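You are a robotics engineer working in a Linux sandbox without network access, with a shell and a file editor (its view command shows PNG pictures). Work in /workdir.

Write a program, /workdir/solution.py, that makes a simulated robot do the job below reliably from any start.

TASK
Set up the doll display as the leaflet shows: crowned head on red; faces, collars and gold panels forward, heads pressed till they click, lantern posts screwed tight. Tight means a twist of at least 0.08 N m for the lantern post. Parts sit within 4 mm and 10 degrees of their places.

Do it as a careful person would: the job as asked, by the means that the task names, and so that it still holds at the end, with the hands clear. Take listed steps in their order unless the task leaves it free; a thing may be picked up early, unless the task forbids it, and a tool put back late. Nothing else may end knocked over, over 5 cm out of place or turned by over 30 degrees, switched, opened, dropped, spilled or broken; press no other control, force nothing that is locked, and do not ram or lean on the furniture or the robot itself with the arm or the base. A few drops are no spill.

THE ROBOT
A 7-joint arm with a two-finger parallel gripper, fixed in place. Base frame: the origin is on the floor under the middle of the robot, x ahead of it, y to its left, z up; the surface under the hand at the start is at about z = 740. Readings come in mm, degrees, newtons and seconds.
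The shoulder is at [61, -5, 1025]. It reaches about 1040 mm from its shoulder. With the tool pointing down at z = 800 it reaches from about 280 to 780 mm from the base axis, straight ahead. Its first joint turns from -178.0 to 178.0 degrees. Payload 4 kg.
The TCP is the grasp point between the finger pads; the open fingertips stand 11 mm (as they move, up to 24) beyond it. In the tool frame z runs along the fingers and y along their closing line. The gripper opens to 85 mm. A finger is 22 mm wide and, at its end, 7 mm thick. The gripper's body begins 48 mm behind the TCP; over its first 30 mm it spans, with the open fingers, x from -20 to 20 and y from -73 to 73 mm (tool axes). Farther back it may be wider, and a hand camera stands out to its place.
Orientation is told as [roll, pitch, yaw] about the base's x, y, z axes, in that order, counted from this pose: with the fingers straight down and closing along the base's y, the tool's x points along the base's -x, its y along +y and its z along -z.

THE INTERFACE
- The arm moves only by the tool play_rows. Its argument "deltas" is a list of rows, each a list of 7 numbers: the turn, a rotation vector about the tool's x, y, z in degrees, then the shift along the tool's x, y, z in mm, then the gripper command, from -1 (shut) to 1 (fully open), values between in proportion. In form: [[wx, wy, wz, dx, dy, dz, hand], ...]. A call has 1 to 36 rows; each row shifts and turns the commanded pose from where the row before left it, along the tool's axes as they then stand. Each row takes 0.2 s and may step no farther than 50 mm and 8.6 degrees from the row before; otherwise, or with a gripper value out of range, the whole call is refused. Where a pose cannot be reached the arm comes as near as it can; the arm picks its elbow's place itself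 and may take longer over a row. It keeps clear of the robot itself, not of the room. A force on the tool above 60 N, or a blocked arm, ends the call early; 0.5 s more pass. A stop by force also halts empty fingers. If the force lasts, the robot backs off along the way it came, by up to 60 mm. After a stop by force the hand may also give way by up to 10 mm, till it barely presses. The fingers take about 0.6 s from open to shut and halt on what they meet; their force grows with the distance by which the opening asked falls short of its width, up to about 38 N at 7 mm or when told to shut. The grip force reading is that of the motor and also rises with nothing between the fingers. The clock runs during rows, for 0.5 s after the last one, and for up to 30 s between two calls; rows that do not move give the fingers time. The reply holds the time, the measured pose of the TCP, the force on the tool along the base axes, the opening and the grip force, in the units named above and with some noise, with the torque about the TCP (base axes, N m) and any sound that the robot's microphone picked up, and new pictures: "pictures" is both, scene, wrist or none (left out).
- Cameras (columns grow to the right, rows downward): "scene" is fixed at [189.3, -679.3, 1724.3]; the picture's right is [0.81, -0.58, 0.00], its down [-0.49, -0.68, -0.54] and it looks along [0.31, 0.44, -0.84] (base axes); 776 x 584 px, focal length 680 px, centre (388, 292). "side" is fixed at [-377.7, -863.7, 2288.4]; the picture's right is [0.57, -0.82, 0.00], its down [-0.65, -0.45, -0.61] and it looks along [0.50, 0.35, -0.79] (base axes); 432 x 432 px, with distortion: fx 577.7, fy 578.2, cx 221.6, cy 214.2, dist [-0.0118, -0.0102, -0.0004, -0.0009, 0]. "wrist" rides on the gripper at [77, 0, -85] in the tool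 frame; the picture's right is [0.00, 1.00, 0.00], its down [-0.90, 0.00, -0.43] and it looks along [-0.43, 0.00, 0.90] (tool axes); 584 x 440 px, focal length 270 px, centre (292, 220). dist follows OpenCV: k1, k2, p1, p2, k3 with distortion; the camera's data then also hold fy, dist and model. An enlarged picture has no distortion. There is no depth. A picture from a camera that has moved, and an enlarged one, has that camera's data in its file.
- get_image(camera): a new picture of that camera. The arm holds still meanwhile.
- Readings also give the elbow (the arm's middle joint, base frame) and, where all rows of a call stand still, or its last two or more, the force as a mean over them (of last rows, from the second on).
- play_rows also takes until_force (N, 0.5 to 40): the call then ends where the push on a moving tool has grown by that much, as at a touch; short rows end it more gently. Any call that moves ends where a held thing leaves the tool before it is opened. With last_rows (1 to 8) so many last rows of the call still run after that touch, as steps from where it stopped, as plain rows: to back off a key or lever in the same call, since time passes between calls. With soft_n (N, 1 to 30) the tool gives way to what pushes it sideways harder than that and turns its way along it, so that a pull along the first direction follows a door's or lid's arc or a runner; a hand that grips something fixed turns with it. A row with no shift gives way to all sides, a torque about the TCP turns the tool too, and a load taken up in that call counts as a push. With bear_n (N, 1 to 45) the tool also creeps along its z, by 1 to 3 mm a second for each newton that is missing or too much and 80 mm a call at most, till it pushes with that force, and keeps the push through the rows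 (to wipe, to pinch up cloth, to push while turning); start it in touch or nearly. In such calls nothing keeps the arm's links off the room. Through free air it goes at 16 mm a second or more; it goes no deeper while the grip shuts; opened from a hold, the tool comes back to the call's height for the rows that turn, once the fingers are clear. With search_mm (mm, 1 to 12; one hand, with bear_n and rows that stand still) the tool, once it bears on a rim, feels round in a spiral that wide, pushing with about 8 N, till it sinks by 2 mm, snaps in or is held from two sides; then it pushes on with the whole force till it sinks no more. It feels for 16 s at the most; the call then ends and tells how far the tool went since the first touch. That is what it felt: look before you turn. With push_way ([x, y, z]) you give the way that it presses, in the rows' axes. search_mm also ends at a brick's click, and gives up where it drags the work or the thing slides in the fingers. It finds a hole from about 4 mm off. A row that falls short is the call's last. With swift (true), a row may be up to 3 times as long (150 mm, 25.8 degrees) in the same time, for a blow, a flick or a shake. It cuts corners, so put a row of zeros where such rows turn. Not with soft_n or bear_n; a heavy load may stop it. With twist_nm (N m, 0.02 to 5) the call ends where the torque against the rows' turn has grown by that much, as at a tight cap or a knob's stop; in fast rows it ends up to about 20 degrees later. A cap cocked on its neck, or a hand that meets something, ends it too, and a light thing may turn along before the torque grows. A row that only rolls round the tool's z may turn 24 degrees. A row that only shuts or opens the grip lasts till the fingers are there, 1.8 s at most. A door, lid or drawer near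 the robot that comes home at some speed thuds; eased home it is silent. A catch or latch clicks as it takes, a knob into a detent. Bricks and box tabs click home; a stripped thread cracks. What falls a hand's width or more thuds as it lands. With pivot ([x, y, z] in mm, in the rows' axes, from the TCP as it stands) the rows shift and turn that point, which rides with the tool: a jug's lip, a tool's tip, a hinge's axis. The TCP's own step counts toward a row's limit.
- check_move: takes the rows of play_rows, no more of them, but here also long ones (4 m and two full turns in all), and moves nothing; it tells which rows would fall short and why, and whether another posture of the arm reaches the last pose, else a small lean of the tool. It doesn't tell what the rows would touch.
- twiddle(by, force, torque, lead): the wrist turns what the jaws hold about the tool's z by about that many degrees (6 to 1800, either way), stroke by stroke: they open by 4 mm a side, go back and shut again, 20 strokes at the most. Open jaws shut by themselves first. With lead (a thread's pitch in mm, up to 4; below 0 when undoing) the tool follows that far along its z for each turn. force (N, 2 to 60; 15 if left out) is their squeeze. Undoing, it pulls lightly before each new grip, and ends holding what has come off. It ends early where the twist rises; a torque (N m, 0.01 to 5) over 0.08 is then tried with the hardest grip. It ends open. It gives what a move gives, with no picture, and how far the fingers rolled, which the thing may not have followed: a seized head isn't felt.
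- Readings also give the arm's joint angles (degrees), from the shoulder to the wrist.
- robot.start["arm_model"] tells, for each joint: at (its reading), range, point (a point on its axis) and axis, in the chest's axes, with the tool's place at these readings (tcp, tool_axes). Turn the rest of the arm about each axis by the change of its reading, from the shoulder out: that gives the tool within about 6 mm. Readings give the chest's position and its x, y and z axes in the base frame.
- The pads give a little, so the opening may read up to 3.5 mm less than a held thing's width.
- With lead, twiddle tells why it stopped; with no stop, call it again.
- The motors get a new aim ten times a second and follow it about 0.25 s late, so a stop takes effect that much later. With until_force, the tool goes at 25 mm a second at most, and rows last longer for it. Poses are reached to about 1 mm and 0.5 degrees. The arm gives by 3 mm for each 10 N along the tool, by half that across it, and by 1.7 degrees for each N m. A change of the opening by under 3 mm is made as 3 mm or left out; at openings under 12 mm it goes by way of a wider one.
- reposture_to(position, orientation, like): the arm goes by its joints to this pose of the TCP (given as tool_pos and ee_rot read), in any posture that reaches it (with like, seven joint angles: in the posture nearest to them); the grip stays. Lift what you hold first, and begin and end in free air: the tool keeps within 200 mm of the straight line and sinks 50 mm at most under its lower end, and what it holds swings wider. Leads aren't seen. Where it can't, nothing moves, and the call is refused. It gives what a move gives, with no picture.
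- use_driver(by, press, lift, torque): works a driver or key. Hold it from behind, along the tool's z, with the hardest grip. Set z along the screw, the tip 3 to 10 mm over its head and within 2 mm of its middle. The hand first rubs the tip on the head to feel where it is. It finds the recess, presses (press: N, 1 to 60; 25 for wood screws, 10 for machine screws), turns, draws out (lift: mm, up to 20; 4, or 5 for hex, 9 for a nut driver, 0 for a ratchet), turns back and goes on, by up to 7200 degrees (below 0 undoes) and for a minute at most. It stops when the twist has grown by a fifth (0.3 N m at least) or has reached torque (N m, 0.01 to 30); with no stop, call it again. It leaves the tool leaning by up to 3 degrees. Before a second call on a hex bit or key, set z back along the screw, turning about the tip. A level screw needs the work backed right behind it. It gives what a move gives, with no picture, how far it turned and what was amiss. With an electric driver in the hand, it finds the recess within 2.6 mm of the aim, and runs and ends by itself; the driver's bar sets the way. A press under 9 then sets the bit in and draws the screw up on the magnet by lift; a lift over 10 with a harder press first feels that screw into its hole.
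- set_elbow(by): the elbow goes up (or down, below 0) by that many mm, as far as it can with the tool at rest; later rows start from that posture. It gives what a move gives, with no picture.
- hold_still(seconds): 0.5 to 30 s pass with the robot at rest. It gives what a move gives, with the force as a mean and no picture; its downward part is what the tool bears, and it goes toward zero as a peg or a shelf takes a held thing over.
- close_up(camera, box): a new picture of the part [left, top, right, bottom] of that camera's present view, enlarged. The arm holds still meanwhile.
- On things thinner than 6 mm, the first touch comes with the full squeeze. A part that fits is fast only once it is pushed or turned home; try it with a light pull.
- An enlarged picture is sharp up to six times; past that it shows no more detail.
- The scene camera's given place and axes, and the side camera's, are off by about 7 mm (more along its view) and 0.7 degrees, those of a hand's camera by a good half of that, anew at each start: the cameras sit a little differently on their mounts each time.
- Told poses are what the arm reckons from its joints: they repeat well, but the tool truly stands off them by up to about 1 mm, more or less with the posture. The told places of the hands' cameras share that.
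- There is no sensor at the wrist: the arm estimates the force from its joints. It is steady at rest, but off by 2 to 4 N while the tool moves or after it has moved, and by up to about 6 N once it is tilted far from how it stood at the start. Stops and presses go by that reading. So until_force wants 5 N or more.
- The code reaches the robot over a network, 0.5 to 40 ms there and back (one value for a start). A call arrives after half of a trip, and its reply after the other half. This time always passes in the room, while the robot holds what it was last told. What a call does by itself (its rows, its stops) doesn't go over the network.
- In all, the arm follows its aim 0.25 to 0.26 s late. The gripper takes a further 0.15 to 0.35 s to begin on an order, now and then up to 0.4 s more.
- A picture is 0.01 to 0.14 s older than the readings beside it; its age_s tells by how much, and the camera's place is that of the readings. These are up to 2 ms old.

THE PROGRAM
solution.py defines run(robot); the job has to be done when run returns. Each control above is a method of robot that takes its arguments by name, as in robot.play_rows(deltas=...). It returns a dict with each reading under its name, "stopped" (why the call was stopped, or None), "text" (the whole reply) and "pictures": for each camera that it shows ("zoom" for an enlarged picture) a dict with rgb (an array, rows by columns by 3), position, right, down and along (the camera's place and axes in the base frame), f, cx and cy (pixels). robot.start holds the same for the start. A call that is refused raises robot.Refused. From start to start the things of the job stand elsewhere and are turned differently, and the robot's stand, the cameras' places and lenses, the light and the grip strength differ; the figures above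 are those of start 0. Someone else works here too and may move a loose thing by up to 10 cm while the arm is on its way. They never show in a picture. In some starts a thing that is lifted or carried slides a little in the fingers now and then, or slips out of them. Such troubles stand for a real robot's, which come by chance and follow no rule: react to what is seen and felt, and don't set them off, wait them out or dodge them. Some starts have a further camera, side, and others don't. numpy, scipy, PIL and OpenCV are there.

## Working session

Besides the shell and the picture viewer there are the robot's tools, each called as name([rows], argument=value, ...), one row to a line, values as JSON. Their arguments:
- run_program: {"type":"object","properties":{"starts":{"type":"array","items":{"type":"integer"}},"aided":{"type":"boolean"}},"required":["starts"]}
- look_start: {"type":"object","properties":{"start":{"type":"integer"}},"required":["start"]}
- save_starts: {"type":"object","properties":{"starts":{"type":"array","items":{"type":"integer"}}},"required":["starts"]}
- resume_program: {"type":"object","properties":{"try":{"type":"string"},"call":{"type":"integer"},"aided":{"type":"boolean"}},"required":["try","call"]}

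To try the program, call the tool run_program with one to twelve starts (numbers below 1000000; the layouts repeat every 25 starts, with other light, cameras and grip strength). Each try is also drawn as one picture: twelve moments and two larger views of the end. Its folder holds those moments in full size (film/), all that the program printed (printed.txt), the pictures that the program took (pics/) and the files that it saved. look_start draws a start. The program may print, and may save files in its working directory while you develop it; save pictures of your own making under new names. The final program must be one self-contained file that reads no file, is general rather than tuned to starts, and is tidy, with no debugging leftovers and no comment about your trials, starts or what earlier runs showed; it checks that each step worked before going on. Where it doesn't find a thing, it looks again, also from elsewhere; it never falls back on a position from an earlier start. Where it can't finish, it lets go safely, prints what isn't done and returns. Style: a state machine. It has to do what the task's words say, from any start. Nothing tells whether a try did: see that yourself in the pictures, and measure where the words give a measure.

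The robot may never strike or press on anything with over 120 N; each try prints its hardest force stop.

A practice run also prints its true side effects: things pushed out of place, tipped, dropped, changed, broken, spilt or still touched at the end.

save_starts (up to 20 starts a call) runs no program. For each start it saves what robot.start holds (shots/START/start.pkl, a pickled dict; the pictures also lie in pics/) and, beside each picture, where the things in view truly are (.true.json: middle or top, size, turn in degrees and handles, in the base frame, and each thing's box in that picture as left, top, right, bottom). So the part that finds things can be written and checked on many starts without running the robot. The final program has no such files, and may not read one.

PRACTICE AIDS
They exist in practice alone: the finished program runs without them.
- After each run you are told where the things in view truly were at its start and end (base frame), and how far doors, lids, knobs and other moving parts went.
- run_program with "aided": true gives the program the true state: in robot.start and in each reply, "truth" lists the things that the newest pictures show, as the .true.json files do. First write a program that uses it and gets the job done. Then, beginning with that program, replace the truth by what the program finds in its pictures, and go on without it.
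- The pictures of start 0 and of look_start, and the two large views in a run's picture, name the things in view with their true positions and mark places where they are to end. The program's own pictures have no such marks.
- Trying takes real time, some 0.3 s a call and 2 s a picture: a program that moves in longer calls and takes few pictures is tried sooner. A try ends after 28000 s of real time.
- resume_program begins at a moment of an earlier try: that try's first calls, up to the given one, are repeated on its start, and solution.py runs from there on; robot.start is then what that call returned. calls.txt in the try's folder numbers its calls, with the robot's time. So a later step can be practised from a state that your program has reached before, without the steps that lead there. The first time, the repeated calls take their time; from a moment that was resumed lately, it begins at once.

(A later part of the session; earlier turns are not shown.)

```bash
cd /workdir && cat src/b_parts.py
```

```text
# ---------------------------------------------------------------------------- the kit
# A part's origin is the middle of the face that it is seated on; z is up and -y is its front.

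def bearing(x, y):
    """The angle round a part, counted from its front."""
    return np.degrees(np.arctan2(x, -y))


def curve(points):
    points = np.asarray(points, float)
    return points, unit(np.gradient(points, axis=0))


def around(radius, angle, z):
    """The points at these radii, bearings and heights."""
    radius, angle, z = np.broadcast_arrays(radius, np.radians(angle), z)
    return np.c_[radius * np.sin(angle), -radius * np.cos(angle), z]


def bore(radius, chamfer, height):
    """The marks of a chamfered round hole through a part."""
    rings = (radius + chamfer, 0), (radius, 0.85), (radius, height - 0.85), (radius + chamfer, height)
    return [circle(r, shift(0, 0, z)) for r, z in rings]


def square_bore(width, height):
    return [rectangle(width, width, shift(0, 0, z)) for z in (0, height)]


def tub_shape():
    def paint(x, y, z, material):
        material[np.hypot(x, y) < 4.2] = "any"

    hoops = [circle(14 + 3 * z / 26, shift(0, 0, z)) for z in (4.7, 6.3, 18.7, 20.3)]
    wall = Lathe([(0, 0, "wood"), (14, 0, "wood"), (17, 26, "wood"), (0, 26, "wood")])
    return Shape([wall], bore(4.2, 1.05, 26) + hoops, paint)


def post_shape():
    return Shape([Lathe([(0, 0, "black"), (12.35, 0, "black"), (12.35, 7.5, "black"), (9.15, 13.7, "black"),
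                         (6.7, 13.7, "black"), (6.7, 58, "gold"), (10.8, 64, "gold"), (2.85, 64, "gold"),
                         (2.85, 82.9, "gold"), (2.05, 83.7, "gold"), (0, 83.7, "gold")])])


def mat_shape():
    def paint(x, y, z, material):
        material[(abs(y) > 23.7) | (np.maximum(abs(x), abs(y)) < 4.5)] = "any"

    return Shape([Box((69.6, 47.6, 13.7), "rush")], square_bore(8.85, 13.7), paint)


def body_shape(cloth):
    def girth(z):
        return 25.9 * np.sqrt(1 - ((z - 14) / 31) ** 2)

    def collar(angle):
        return 27.5 + 14 * abs(angle) / 87

    def paint(x, y, z, material):
        angle = bearing(x, y)
        robe = material == cloth
        material[robe & (abs(angle) < 45) & (z < 22)] = "any"
        material[robe & (abs(angle) < 87) & (abs(z - collar(angle) + 3.7) < 1.2)] = "gold"
        material[robe & (abs(angle) < 87) & (abs(z - collar(angle)) < 1.2)] = "white"
        material[np.maximum(abs(x), abs(y)) < 4.3] = "any"

    heights = np.linspace(16, 41, 22)
    seams = [curve(around(girth(heights) + 0.3, angle + np.degrees(side / girth(heights)), heights))
             for angle in (-150, -90, 90, 150) for side in (-0.55, 0.55)]
    robe = Lathe([(0, 0, "any")] + arc(25.9, 23, 14, 0, 14, cloth, 5)[:-1] + arc(25.9, 31, 14, 14, 42.9, cloth)[:-1]
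                 + [(9.3, 43.2, "wood"), (0, 43.2, "wood")])
    return Shape([robe], square_bore(8.55, 43.2) + seams, paint)


def head_shape(headgear, nape):
    """nape is the height at which the hair ends behind."""
    def girth(z):
        return np.sqrt(14.7 ** 2 - (z - 15.8) ** 2)

    def paint(x, y, z, material):
        material[(material == "black") & (z < np.where(abs(bearing(x, y)) < 62, 21.7, nape))] = "white"

    heights = np.linspace(nape + 1, 21, 14)
    hairline = [curve(around(girth(heights), side, heights)) for side in (-62, 62)]
    hairline += [curve(around(girth(21.7), np.linspace(-58, 58, 24), 21.7))]
    if nape > 4:
        hairline += [curve(around(girth(nape), np.linspace(66, 294, 36), nape))]
    neck = Lathe([(0, -13.5, "wood"), (3.2, -13.5, "wood"), (4, -12.5, "wood"), (4, 0, "white"), (8, 0, "white"),
                  (8, 3.2, "white"), (0, 3.2, "white")])
    return Shape([neck, Lathe(arc(14.7, 14.7, 15.8, 1.1, 30.5, "black", 20))] + headgear, hairline, paint)


def crown():
    spikes = rod(7.5, 7, "any", shift(0, 0, 35.2), crisp=False)
    return [Lathe([(0, 29, "gold"), (6.2, 29, "gold"), (8.75, 35.2, "gold"), (0, 35.2, "gold")]), spikes]


def cap():
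    tail = Box((7, 2.2, 19), "black", shift(0, 5, 33.4))
    return [Lathe([(0, 29, "black"), (7, 29, "black"), (5.3, 36, "black"), (0, 36, "black")]), tail]


def globe_shape():
    def paint(x, y, z, material):
        material[np.hypot(x, y) < 4] = "any"

    paper = Lathe([(0, 0, "white")] + arc(21, 21, 17, 0, 34, "white") + [(0, 34, "white")])
    return Shape([paper], bore(3.35, 1.05, 34), paint)


def tree_shape(leaves):
    return Shape([rod(3.9, 31, "bark"), Lathe(arc(20, 20, 49.5, 29.5, 69.5, leaves, 20))])


def panel_shape():
    def paint(x, y, z, material):
        material[(y < -2.8) & (abs(x) < 37.1) & (abs(z - 62.2) < 57.8)] = "gilt"

    return Shape([Box((81.7, 5.8, 124.5), "black")], [rectangle(74.2, 115.6, shift(0, -2.95, 62.2) @ turn("x", 90))], paint)


STUDS = [shift(x, -8) for x in (-133, 133)]
DOWELS = [shift(x, -60) for x in (-82, 82)]
PEGS = [shift(x, 8) for x in (-42, 42)]
SLOTS = [shift(-87.75, 56.05) @ turn("z", 20), shift(0, 72), shift(87.75, 56.05) @ turn("z", -20)]
BLOCK_HOLES = [shift(x, y, 20) for x in (-30, 30) for y in (-30, 30)]
RACK_SLOTS = [shift(0, y, 4) for y in (-50, 0, 50)]


def plinth_shape():
    """The origin is the middle of the felt."""
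    def paint(x, y, z, material):
        material[(abs(z) < 0.1) & (abs(x) < 154) & (abs(y) < 84)] = "felt"

    solids = [Box((320, 180, 24), "black", shift(0, 0, -24), crisp=False)]
    solids += [rod(3, 11.6, "gold", stud, 0.9) for stud in STUDS] + [rod(4, 9.2, "wood", dowel, 0.7) for dowel in DOWELS]
    solids += [Box((8.4, 8.4, 30), "wood", peg) for peg in PEGS] + [Box((90, 16, 15.3), "black", slot) for slot in SLOTS]
    return Shape(solids, [rectangle(308, 168.2, np.eye(4))], paint)


def leaflet_shape():
    """The origin is the middle of the lower edge."""
    def paint(x, y, z, material):
        material[(z > 14) & (z < 75) & (abs(x) < 60) | (z > 14) & (z < 60) & (abs(x + 135) < 40)] = "any"
        material[(x > 78) & (x < 200) & (z > 10) & (z < 66) & (y < z * np.tan(np.radians(30.5)) + 1)] = "felt"

    board = Box((420, 12, 300), "white", turn("x", -30.5) @ shift(0, 6), crisp=False)
    return Shape([board], [rectangle(420, 300, turn("x", 59.5) @ shift(0, 150))], paint)


@dataclass(frozen=True)
class Grip:
    """A way to pinch a part across its axis."""
    height: float
    width: float
    depths: tuple                  # how far the fingertips may pass the axis, the best first
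    yaws: tuple = ()               # of the tool about the part's axis; any if none is given
    pitches: tuple = (0, 135)      # the least and the most between the tool's axis and the part's
    cants: tuple = (0,)            # of the closing line, out of the plane across the part's axis
    cost: float = 0

    def tool(self, yaw, pitch, cant=0):
        """The tool's pose in the part's frame."""
        depth = shift(0, 0, self.depths[0] - fingertip(self.width))
        return shift(0, 0, self.height) @ turn("z", yaw) @ turn("x", cant) @ turn("y", pitch) @ FLIP @ depth


@dataclass(eq=False)
class Kind:
    name: str
    shape: Shape
    colour: str                    # the material by which it is spotted
    period: float = 0              # the turn after which it looks the same; 0 if it is round
    grips: tuple = ()
    lead: float = 0                # how far above its seat it meets what holds it
    rests: tuple = (np.eye(4),)    # how it can lie on a flat top
    usual: int = 1                 # how many of these ways, counted from the first, it comes in
    proud: float = 0               # how far above its seat it stands till it is pressed or screwed
    plain: float = 1               # the share of its surface that is free of ornaments

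    def __post_init__(self):
        points, _, areas, materials = self.shape.surface(4.0)
        self.patch = np.average(points, axis=0, weights=areas * (materials == self.colour))
        self.patch_radius = np.sqrt(areas[materials == self.colour].sum()) / 3


@dataclass(eq=False)
class Thing:
    kind: Kind
    place: np.ndarray = None       # its pose in the frame of its holder, or in the base frame; None if unknown
    holder: object = None          # the thing or the arm that it moves with

    @property
    def known(self):
        return self.place is not None and getattr(self.holder, "known", True)

    @property
    def pose(self):
        return self.place if self.holder is None else self.holder.pose @ self.place

    @pose.setter
    def pose(self, pose):
        self.place = pose if self.holder is None else inverse(self.holder.pose) @ pose

    @property
    def centre(self):
        return apply(self.pose, self.kind.shape.centre)

    def hand_over(self, holder):
        pose, self.holder = self.pose, holder
        self.pose = pose


def lying(tilt, height, radius, roll=0.0):
    """A part tipped by an angle, with its axis this radius above the top at this height on it."""
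    return shift(0, 0, radius) @ turn("x", tilt) @ shift(0, 0, -height) @ turn("z", roll)


def body_kind(name, cloth):
    return Kind(name, body_shape(cloth), cloth, 360, (Grip(14, 51.8, (10, 7, 4)),), 18.5,
                (np.eye(4), lying(180, 21.6, 21.6), lying(90, 14, 25.9)), plain=0.6)


def head_kind(name, shape):
    rests = tuple(lying(tilt, 15.8, 14.7, roll) for tilt in (90, 70, 110) for roll in range(90, 450, 45))
    return Kind(name, shape, "black", 360, (Grip(15.8, 29.4, (12, 8, 5, 3), cants=(0, 15, -15, 30, -30)),), 13.5, rests, 8, 4.5)


def tree_kind(name, leaves):
    return Kind(name, tree_shape(leaves), leaves, 0, (Grip(49.5, 40, (15, 10, 6)),), 16.8,
                (np.eye(4), lying(71, 49.5, 20)), plain=0.85)


PLINTH = Kind("plinth", plinth_shape(), "felt", 360, rests=(shift(0, 0, 24),))
LEAFLET = Kind("leaflet", leaflet_shape(), "felt", 360)
BLOCK = Kind("block", Shape([Box((110, 110, 20), "wood")], [circle(4.45, hole) for hole in BLOCK_HOLES]), "wood", 90)
RACK = Kind("rack", Shape([Box((106.6, 136.3, 26), "wood")]), "wood", 360)
TUB = Kind("tub", tub_shape(), "wood", 0, (Grip(24, 34, (18, 14, 10, 6)),), 9.2,
           (np.eye(4), lying(180, 13, 13), lying(83.4, 13, 15.4)))
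POST = Kind("lantern post", post_shape(), "black", 0,
            (Grip(63, 21.6, (10, 6), pitches=(0, 40)), Grip(3.75, 24.7, (9, 6, 3), pitches=(75, 105), cost=4),
             *[Grip(height, 13.4, (10, 6, 4, 2), pitches=(32, 135), cost=cost) for height, cost in ((27, 2), (46, 2), (38, 1))]), 11.6,
            (lying(91.3, 38, 11.5), np.eye(4)), proud=4.5)
MAT = Kind("mat", mat_shape(), "rush", 180,
           (Grip(7, 47.6, (4.5, 2, 0, -2), (0, 180)), Grip(7, 69.6, (4.5, 2, 0, -2), (90, 270), cost=1)), 32,
           (np.eye(4), lying(90, 6.85, 23.8)))
BLUE_BODY, RED_BODY = body_kind("blue body", "blue"), body_kind("red body", "red")
CAPPED_HEAD = head_kind("capped head", head_shape(cap(), 9.7))
CROWNED_HEAD = head_kind("crowned head", head_shape(crown(), 3.2))
GLOBE = Kind("lantern globe", globe_shape(), "white", 0, (Grip(17, 42, (13, 10, 7)),), 19.7, (np.eye(4), lying(90, 17, 21)))
GREEN_TREE, PINK_TREE = tree_kind("green tree", "green"), tree_kind("pink tree", "pink")
PANEL = Kind("screen panel", panel_shape(), "black", 360,
             (Grip(108, 5.8, (10,), (0, 180)), Grip(108, 81.7, (8, 0), (90, 270), cost=2)), 15,
             (lying(90, 62, 2.9), lying(-90, 62, 2.9)))

HEADS = (CAPPED_HEAD, CROWNED_HEAD)
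TREES = (GREEN_TREE, PINK_TREE)

# The parts in the order of the leaflet's steps, with their places on the plinth.
LEAFLET_ORDER = [
    *[(TUB, seat) for seat in DOWELS],
    *[(POST, seat) for seat in STUDS],
    *[(MAT, seat) for seat in PEGS],
    *[(kind, shift(0, 0, 13.7) @ seat) for kind, seat in zip((BLUE_BODY, RED_BODY), PEGS)],
    *[(kind, shift(0, 0, 56.9) @ seat) for kind, seat in zip(HEADS, PEGS)],
    *[(GLOBE, shift(0, 0, 64) @ seat) for seat in STUDS],
    *[(kind, shift(0, 0, 9.2) @ seat) for kind, seat in zip(TREES, DOWELS)],
    *[(PANEL, seat) for seat in SLOTS],
]


def alike(kind, pose):
    """Poses in which a part looks the same."""
    return [pose @ turn("z", angle) for angle in np.arange(0, 360, kind.period or 15)]


def twist_between(pose, reference):
    """The turn about its own z that brings a pose nearest to the reference."""
    between = inverse(pose) @ reference
    return heading([between[0, 0] + between[1, 1], between[1, 0] - between[0, 1]])


def matched(period, pose, reference):
    """Of the poses in which a part of this period looks the same, the one that is nearest to the reference."""
    angle = twist_between(pose, reference)
    return pose @ turn("z", angle - (wrap(angle, period) if period else 0))


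def mismatch(kind, pose, reference):
    """The distance and the angle between two poses of a part, as far as they show."""
    middles = [apply(p, (0, 0, kind.shape.centre[2])) for p in (pose, reference)]
    return np.linalg.norm(np.subtract(*middles)), np.linalg.norm(difference(matched(kind.period, pose, reference), reference)[3:])
```

```bash
cd /workdir && cat src/e_plan.py; cat dev/hooks.py
```

```text
# ---------------------------------------------------------------------------- planning

NEAR = 1.5          # the least room between the fingers and anything else, at a part
FREE = 14.0         # the least room on the way
AMPLE = 35.0        # the room beyond which more makes no difference
CRUISE = 80.0       # the height above the table at which the fingers clear any loose part
APPROACH = 55.0     # the height from which a part is approached, and to which the hand withdraws
SLACK = 11.0        # how far the fingers open between two strokes of screwing
HOVER = 16.0        # how far above its holder a part is looked at
SWAY = np.array([10, 10, 7, 4, 5, 1.4])        # about how many mm the hand moves for a degree of each joint


class Obstacles:
    """The table and the surfaces of things."""

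    def __init__(self, things):
        clouds = [apply(thing.pose, thing.kind.shape.surface(4.0)[0]) for thing in things]
        points = np.vstack([np.empty((0, 3))] + clouds).astype(np.float32)
        self.points = points[np.argsort(points[:, 2])]
        self.x, self.y, self.z = self.points.T.copy()

    def room(self, pose, boxes):
        """The distance between boxes at a pose and the nearest obstacle, up to AMPLE."""
        low, high = extent(pose, boxes) + [[-AMPLE], [AMPLE]]
        level = slice(np.searchsorted(self.z, np.float32(low[2])), None)
        x, y = self.x[level], self.y[level]
        x, y, z = apply(inverse(pose), self.points[level][(x > low[0]) & (x < high[0]) & (y > low[1]) & (y < high[1])]).T
        y, room = np.abs(y), AMPLE + min(0, low[2] - TABLE_Z)
        for (x0, y0, z0), (x1, y1, z1) in boxes if len(x) else ():
            across = y - y1 if y0 <= 0 else np.maximum(y0 - y, y - y1)
            distance = np.maximum(np.maximum(np.maximum(x0 - x, x - x1), np.maximum(z0 - z, z - z1)), across)
            room = distance.min(initial=room)
        return room

    def arm_room(self, pose, gap):
        """The room for the hand and, if it is low, for the forearm."""
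        room = self.room(pose, hand_boxes(gap))
        return room if lean(pose) > 145 or room < 0 else min(room, self.room(forearm_pose(posture(pose)), FOREARM_BOX))

    def room_above(self, pose, gap, least):
        """The least room for the hand as it rises from a pose."""
        boxes, room = hand_boxes(gap), np.inf
        for rise in np.linspace(0, APPROACH, 6):
            room = min(room, self.room(raised(pose, rise), boxes))
            if room < least:
                break
        return room


def extent(pose, boxes):
    """The low and the high corner of the space that boxes at a pose take up."""
    spans = boxes.copy()
    spans[:, 0, 1] = -boxes[:, 1, 1]
    middle, half = apply(pose, spans.mean(axis=1)), (spans[:, 1] - spans[:, 0]) / 2 @ np.abs(pose[:3, :3].T)
    return np.array([(middle - half).min(axis=0), (middle + half).max(axis=0)])


class Roadmap:
    """Finds free ways for the hand, with these fingers' gap and this load: a part with its pose in the tool's frame."""

    def __init__(self, obstacles, gap, load=None):
        self.obstacles, self.gap, self.load = obstacles, gap, load
        self.postures, self.rooms, self.places, self.legs = [], [], [], {}

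    def room(self, pose):
        room = self.obstacles.arm_room(pose, self.gap)
        return min(room, self.obstacles.room(pose @ self.load.pose, self.load.kind.shape.bounds[None])) if self.load else room

    def add(self, pose, least):
        """Makes a pose a stop of the map, if it is in reach and has so much room."""
        room = self.room(pose)
        if least is not None and (room < least or np.isinf(strain(pose))):
            return False
        self.postures.append(posture(pose))
        self.rooms.append(room)
        self.places.append([*pose[:2, 3], extent(pose, hand_boxes(self.gap))[0, 2] - TABLE_Z])
        return True

    def leg(self, first, second):
        """The poses from one stop to another, a row apart and closer where there is little room, with the least room.
        The room may fall short of FREE only near a stop where it does."""
        a, b = self.postures[first], self.postures[second]
        coarse = [tool_pose(q) for q in np.linspace(a, b, 5)]
        steps = np.array([difference(p, q) for p, q in zip(coarse, coarse[1:])])
        length = 4.2 * np.linalg.norm(steps.reshape(-1, 2, 3) * [[1], [5.7]], axis=-1).max() + 1e-6
        poses, gone, rooms = [], 0.0, [self.rooms[first]]
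        while gone < length:
            stride = np.clip(4 + 1.2 * rooms[-1], 8, 46)
            gone += (length - gone) / np.ceil((length - gone) / stride) + 1e-9
            poses.append(tool_pose(a + (b - a) * gone / length))
            rooms.append(self.room(poses[-1]))
            if rooms[-1] < min(FREE, self.rooms[first] - 1 + gone / 15, self.rooms[second] - 1 + (length - gone) / 15):
                return None, 0
        return poses, min(rooms)

    def shortest(self, first, last):
        """The best way through the stops, whose legs are checked only as they come up. Low and tight legs count longer."""
        places = np.array(self.places)
        aside, lowness = cdist(places[:, :2], places[:, :2]), np.maximum(CRUISE - places[:, 2], 0) / 20
        lengths = cdist(self.postures * SWAY, self.postures * SWAY) + 5 + np.maximum(aside - 15, 0) * np.add.outer(lowness, lowness)

        def charge(pair):
            poses, room = self.legs[pair]
            lengths[pair] = lengths[pair] + (aside[pair] + 1) * max(FREE - room, 0) if poses else np.inf

        for pair in self.legs:
            charge(pair)
        for _ in range(150):
            before, stops = dijkstra(lengths, indices=first, return_predecessors=True)[1], [last]
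            if before[last] < 0:
                break
            while stops[0] != first:
                stops.insert(0, before[stops[0]])
            fresh = [pair for pair in zip(stops, stops[1:]) if pair not in self.legs]
            if not fresh:
                return [pose for pair in zip(stops, stops[1:]) for pose in self.legs[pair][0]]
            for pair in fresh:
                self.legs[pair] = self.leg(*pair)
                charge(pair)
        return None

    def route(self, start, end):
        """Tries with stops straight above both ends and with the arm drawn in; then adds stops at random."""
        for pose in (start, end):
            self.add(pose, None)
        for pose, room in zip((start, end), self.rooms):
            for height in (15, 35, 60, 90, 130, 180):
                if not self.add(raised(pose, height), min(room - 1, NEAR)):
                    break
            q = self.postures[-1] if height > 15 else posture(pose)
            for share in (0.15, 0.4, 1.0):
                self.add(tool_pose(q + share * (np.array([q[0], 10, 80, 0, 90, q[5]]) - q)), FREE)
        for _ in range(12):
            if path := self.shortest(0, 1):
                return path
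            for _ in range(30):
                near = RANDOM.integers(len(self.postures)) if RANDOM.random() < 0.6 else RANDOM.integers(2)
                pose = tool_pose(self.postures[near] + RANDOM.normal(size=6) / SWAY * RANDOM.choice([15, 40, 100]))
                if lean(pose) > 105:
                    self.add(pose, min(FREE, self.rooms[near] + 2))
        raise Trouble("there is no free way")


def viewpoints(target, distance, spin=0.0, tilts=(10, 20, 30, 40, 0), rolls=(0,)):
    """Poses within reach from which the camera sees a point, above the fingers."""
    for tilt, roll in itertools.product(tilts, rolls):
        tool = turn("z", heading(target - SHOULDER)) @ turn("x", roll) @ tool_at((0, 0, 0), 180, tilt) @ turn("z", spin)
        tool = shift(*target - apply(tool @ CAMERA, distance * unit(np.array([0, -0.3, 1.0])))) @ tool
        if np.isfinite(strain(tool)) and lean(tool) > 115:
            yield tool


def front_views(thing, distance, spins):
    """Viewpoints of a thing. Those come first that look down on it at a slant and from its front; a panel's back will do too."""
    poses = np.array([pose for spin in spins for pose in viewpoints(thing.centre, distance, spin, range(-20, 56, 8), range(-50, 51, 10))])
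    rays = (inverse(thing.pose) @ poses @ CAMERA)[:, :3, 3] - thing.kind.shape.centre
    aside = np.abs(bearing(rays[:, 0], rays[:, 1]))
    cost = np.abs(angle_between(rays, UP) - 42) + 0.25 * aside + 40 * np.sin(np.radians(aside)) * (thing.kind is PANEL)
    return poses[np.argsort(cost + 2 * strain(poses) + np.abs(posture(poses)[:, 5]) / 30)]


def survey_poses(offset=0.0):
    """An outer and an inner sweep, which show all of the table that the arm reaches."""
    bearings, poses = np.arange(-70, 81, 30) + offset, []
    for radius, distance, tilt, sweep in ((730, 440, 25, bearings), (450, 420, 10, bearings[::-1])):
        for angle in sweep:
            poses += viewpoints(apply(shift(*SHOULDER[:2]) @ turn("z", angle), (radius, 0, TABLE_Z)), distance, tilts=[tilt])
    return poses


@dataclass
class Transfer:
    grip: Grip
    grasp: np.ndarray  # the tool's pose in the part's frame
    goal: np.ndarray
    gaps: tuple        # the fingers' openings before the part is taken and after it is set down
    cost: float


def grasps(kind, pose):
    """The ways to grasp a part at this pose: their grips, the tool's poses in the part's frame, and their costs."""
    up, grips, tools, costs = pose[2, :3], [], [], []
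    level = heading(up) if np.hypot(up[0], up[1]) > 0.1 else 0.0
    for grip in kind.grips:
        pitches = [pitch for pitch in np.arange(-135, 136, 7.5) if grip.pitches[0] <= abs(pitch) <= grip.pitches[1]]
        yaw, pitch, cant = np.reshape(np.meshgrid(grip.yaws or level + np.arange(0, 360, 7.5), pitches, grip.cants), (3, -1))
        grips += [grip] * len(yaw)
        tools.append(grip.tool(yaw, pitch, cant))
        costs.append(grip.cost + np.abs(cant) / 15)
    return np.array(grips), np.vstack(tools), np.concatenate(costs)


def awkwardness(tools):
    """What speaks against working at these poses of the tool, and rising from them."""
    tilt, roll = 180 - lean(tools), np.abs(tools[..., 2, 1])
    cost = np.maximum(strain(tools), strain(raised(tools, APPROACH))) + tilt / 50 + (tilt / 40) ** 2 + 4 * roll
    return np.where((tilt < 66) & (roll < 0.55), cost, np.inf)


def stance(thing, tool, width, obstacles, least):
    """The best opening of the fingers round a part, and the room that they have then."""
    options, room = [(-np.inf, 0.0)], obstacles.arm_room(tool, width)
    if room >= least:
        own = Obstacles([thing])
        for gap in sorted({min(width + slack, FULL_GAP) for slack in (7, 13, 22)}):
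            within = own.room_above(tool, gap, least)
            if within >= least:
                options.append((min(room, within, obstacles.room_above(tool, gap, least) + 0.01 * within), gap))
    return max(options)[::-1]


def transfers(thing, goals, others, held=None, least=NEAR, variant=0):
    """The ways to take a part and set it at one of these poses in one grasp, the best first.
    held is the grip of a part that is in the hand already. Each variant above 0 favours another heading of the hand."""
    kind, obstacles, goals, stances, found = thing.kind, Obstacles(others), np.array(goals), {}, []
    if held:
        grips, tools, costs = np.array([held]), inverse(thing.place)[None], np.zeros(1)
    else:
        grips, tools, costs = grasps(kind, thing.pose)
        favoured = 1.5 * (variant > 0) * turn("z", 137 * variant)[:3, 0]
        costs = costs + awkwardness(thing.pose @ tools) - (thing.pose @ tools)[:, :3, 0] @ favoured
        grips, tools, costs = (column[np.isfinite(costs)] for column in (grips, tools, costs))
    costs = costs[:, None] + awkwardness(goals @ tools[:, None])

    def stance_at(pose, grasp, width):
        key = width, (pose @ grasp + 0.001).round(1).tobytes()
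        if key not in stances:
            stances[key] = stance(Thing(kind, pose), pose @ grasp, width, obstacles, least)
        return stances[key]

    blocked = np.zeros(len(grips), bool)
    for k, n in zip(*np.unravel_index(np.argsort(costs, axis=None)[:np.isfinite(costs).sum()], costs.shape)):
        while found and found[-1].cost < costs[k, n] + 0.5:
            yield found.pop()
        grip, usable = grips[k], False
        for rank, depth in enumerate(() if blocked[k] else grip.depths[:1 if held else None]):
            grasp = tools[k] @ shift(0, 0, depth - grip.depths[0])
            before = (0, AMPLE) if held else stance_at(thing.pose, grasp, grip.width)
            usable |= before[1] >= least
            if before[1] >= least and (after := stance_at(goals[n], grasp, grip.width))[1] >= least:
                cost = costs[k, n] + 0.3 * rank + sum(2 / max(room, 0.5) - 0.18 for _, room in (before, after))
                found.append(Transfer(grip, grasp, goals[n], (before[0] or after[0], after[0]), cost))
                found.sort(key=lambda transfer: -transfer.cost)
        blocked[k] = not usable
    yield from reversed(found)


def free_spots(near, things, table):
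    """Two places on the table with room around them, in easy reach and not far from a point."""
    grid = floor_plan(0)[::5, ::5].reshape(-1, 3)
    grid = grid[[inset(table, point) > 70 for point in grid]]
    clearance = KDTree(Obstacles(things).points[:, :2]).query(grid[:, :2])[0]
    worth = np.minimum(clearance, 110) - 0.25 * abs(np.linalg.norm((grid - SHOULDER)[:, :2], axis=1) - 520) \
        - 0.02 * np.linalg.norm(grid - near, axis=1)
    first = grid[worth.argmax()]
    return first, grid[(worth - 1000 * (np.linalg.norm(grid - first, axis=1) < 150)).argmax()]


def plan_strokes(post, others):
    """The pitch of the tool and its yaws, from first to last, for the strokes that screw a post down."""
    grip, obstacles, options = POST.grips[0], Obstacles(others), []
    boxes, yaws = hand_boxes(grip.width + SLACK), np.arange(720, 0, -7.5)
    for pitch in (0, 10, 20, 30, 37, -10, -20, -30, -37):
        tools = [post.pose @ grip.tool(yaw, pitch) for yaw in yaws[:48]]
        free = [np.isfinite(strain(tool)) and obstacles.room(tool, boxes) > 5 for tool in tools] * 2
        for first in range(48):
            if free[first] and np.isfinite(strain(raised(tools[first], APPROACH))):
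                count = min((free[first:] + [False]).index(False), 37)
                options.append((count * (1 if pitch else 2.5) - 0.1 * abs(pitch), pitch, yaws[first:first + count]))
    _, pitch, yaws = max(options, key=lambda option: option[0], default=(0, 0, ()))
    if len(yaws) < 5:
        raise Trouble("there is no room to turn the post")
    return pitch, yaws


# ======== development hooks
import time, pickle, os, sys, traceback
np.set_printoptions(precision=1, suppress=True, linewidth=200)
LOG = open('log.txt', 'w', buffering=1); os.makedirs('v', exist_ok=True); DEV = dict(n=0, t0=time.time(), b=None)
LIMIT = 4200; PATCH = lambda b: None
KINDS = {k.name: k for k in list(globals().values()) if isinstance(k, Kind)}
def log(*a): print('%4d %5.0f' % (DEV['n'], DEV['b'].arm.reply.get('clock', 0)), *a, file=LOG)
def world(b):
    T = b.fixtures + b.parts
    return [(t.kind.name, t.place, None if t.holder is None else 'arm' if t.holder is b.arm else T.index(t.holder)) for t in T]
def wrap_state(name):
    f = getattr(Builder, name)
    def g(self):
        DEV['b'] = self; t = time.process_time(); log('==', name, self.job.kind.name if name != 'choose' else '')
        if name in ('choose', 'carry', 'screw', 'inspect'):
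            T = self.fixtures + self.parts
            pickle.dump(dict(world=world(self), jobs=[(T.index(j.part) if j.part else None, j.placed, j.done) for j in self.jobs], mount=self.camera.mount, tone=self.camera.tone, table=self.table, opening=self.arm.opening, state=name, job=self.jobs.index(self.job),
                             transfer=self.transfer and (self.job.kind.grips.index(self.transfer.grip) if self.transfer.grip in self.job.kind.grips else 0, self.transfer.grasp, self.transfer.goal, self.transfer.gaps),
                             goal=self.goal and (self.goal.place, self.goal.holder and T.index(self.goal.holder))), open('v/state%04d.pkl' % DEV['n'], 'wb'))
        try: r = f(self)
        except Exception as e:
            log('  !!', repr(e), '' if isinstance(e, Trouble) else traceback.format_exc()); raise
        if name == 'plan':
            tr = self.transfer; g = tr.grasp
            log('  plan', self.goal.holder.kind.name if self.goal.holder else 'table', 'w', tr.grip.width, 'gaps', tr.gaps, 'cost %.1f' % tr.cost, 'tilt', round(180 - lean(self.job.part.pose @ g)), round(180 - lean(tr.goal @ g)), 'cpu %.1f' % (time.process_time() - t))
        if name in ('survey', 'search'): log('  lost', [t.kind.name for t in self.lost], 'cpu %.1f' % (time.process_time() - t), 'mount', difference(inverse(CAMERA) @ self.camera.mount, np.eye(4)))
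        return r
    setattr(Builder, name, g)
for _n in 'survey search choose plan approach grip carry insert slot_in press release verify turn_head screw recover inspect give_up report'.split(): wrap_state(_n)
def wrap_fit(name):
    f = globals()[name]
    def g(thing, views, things, *a, **k):
        top = sys._getframe(1).f_code.co_name not in ('best_fit', 'recognise', 'calibrate', 'fit_held', 'pinpoint'); before = thing.pose
        q = f(thing, views, things, *a, **k); views = views if isinstance(views, list) else [views]
        if top: log('  %s %s q=%s' % (name, thing.kind.name, q and round(q, 2)), 'view', [getattr(v, 'id', 0) for v in views][:3], 'moved', difference(thing.pose, before) if name != 'fit_held' else difference(inverse(views[0].tool) @ thing.pose, inverse(views[0].tool) @ before))
        if top and len(views) == 1 and name != 'spin': DEV.setdefault('fits', []).append((views[0].id, thing.kind.name, before, thing.pose)); pickle.dump(DEV['fits'], open('v/fits.pkl', 'wb'))
        return q
    globals()[name] = g
for _n in ('fit', 'best_fit', 'pinpoint', 'fit_held'): wrap_fit(_n)
def wrap_cam(name):
    f = getattr(Camera, name)
    def g(self, *a):
        v = f(self, *a); v.id = DEV['n']; p = DEV['pic']
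        pickle.dump(dict(pic=dict(jpg=cv2.imencode('.png', p['rgb'])[1], f=p['f'], cx=p['cx'], cy=p['cy']), pose=v.tool, gap=self.arm.gap, mount=self.mount, tone=v.tone, world=world(DEV['b'])), open('v/%04d.pkl' % v.id, 'wb'))
        return v
    setattr(Camera, name, g)
wrap_cam('wide'); wrap_cam('zoom')
class Spy:
    def __init__(s, r): s.r = r; s.start = r.start; s.Refused = r.Refused
    def __getattr__(s, name):
        def g(**k):
            if time.time() - DEV['t0'] > LIMIT: raise KeyboardInterrupt('dev wall-clock guard')
            r = getattr(s.r, name)(**k); DEV['n'] += 1
            if name in ('get_image', 'close_up'): DEV['pic'] = list(r['pictures'].values())[0]
            b = DEV['b']; extra = ''
            if name == 'play_rows' and 'until_force' in k and b.holding:
                P = shift(*r['tool_pos']); P[:3, :3] = Rotation.from_euler('xyz', r['ee_rot'], degrees=True).as_matrix() @ FLIP[:3, :3]
                extra = difference(inverse(b.goal.pose) @ P @ b.job.part.place, np.eye(4))
            if name == 'set_elbow' or r.get('stopped') or r.get('heard') or 'until_force' in k or (name == 'play_rows' and not np.any(np.array(k['deltas'])[:, :6])):
                log('   ', name[:5], k.get('until_force', ''), extra, 'F', r['contact_force'], 'Tz', r['torque'][2], 'gap', r['finger_gap'], 'q3', r['joint angles'][2], 'HEARD ' + str(r['heard']) if r.get('heard') else '', str(r['stopped'] or '')[:50])
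            return r
        return g
def restore(b, run, n):
    S = pickle.load(open('/workdir/runs/%s/v/state%04d.pkl' % (run, n), 'rb')); T = b.fixtures + b.parts; DEV['n'] = n
    for t, (_, place, h) in zip(T, S['world']): t.place, t.holder = place, None if h is None else b.arm if h == 'arm' else T[h]
    for j, (p, placed, done) in zip(b.jobs, S['jobs']): j.part, j.placed, j.done = None if p is None else T[p], placed, done
    b.camera.mount, b.camera.tone, b.table, b.arm.opening, b.job, b.set_up = S['mount'], S['tone'], S['table'], S['opening'], b.jobs[S['job']], True
    if S['transfer']: b.transfer = Transfer(b.job.kind.grips[S['transfer'][0]], *S['transfer'][1:], 0)
    if S['goal']: b.goal = Thing(b.job.kind, S['goal'][0], None if S['goal'][1] is None else T[S['goal'][1]])
    b.jobs[-3:] = sorted(b.jobs[-3:], key=lambda job: job.seat[0, 3] * apply(inverse(b.plinth.pose), SHOULDER)[0])
    first = getattr(b, S['state']); b.survey = first; PATCH(b)
def run(robot):
    b = DEV['b'] = Builder(Spy(robot))
    if RESUME: restore(b, *RESUME)
    if STOP: setattr(b, STOP, lambda: None)
    try: b.run()
    finally: log('end real %.0f cpu %.0f' % (time.time() - DEV['t0'], time.process_time())); pickle.dump((world(b), b.table), open('v/end.pkl', 'wb'))
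```

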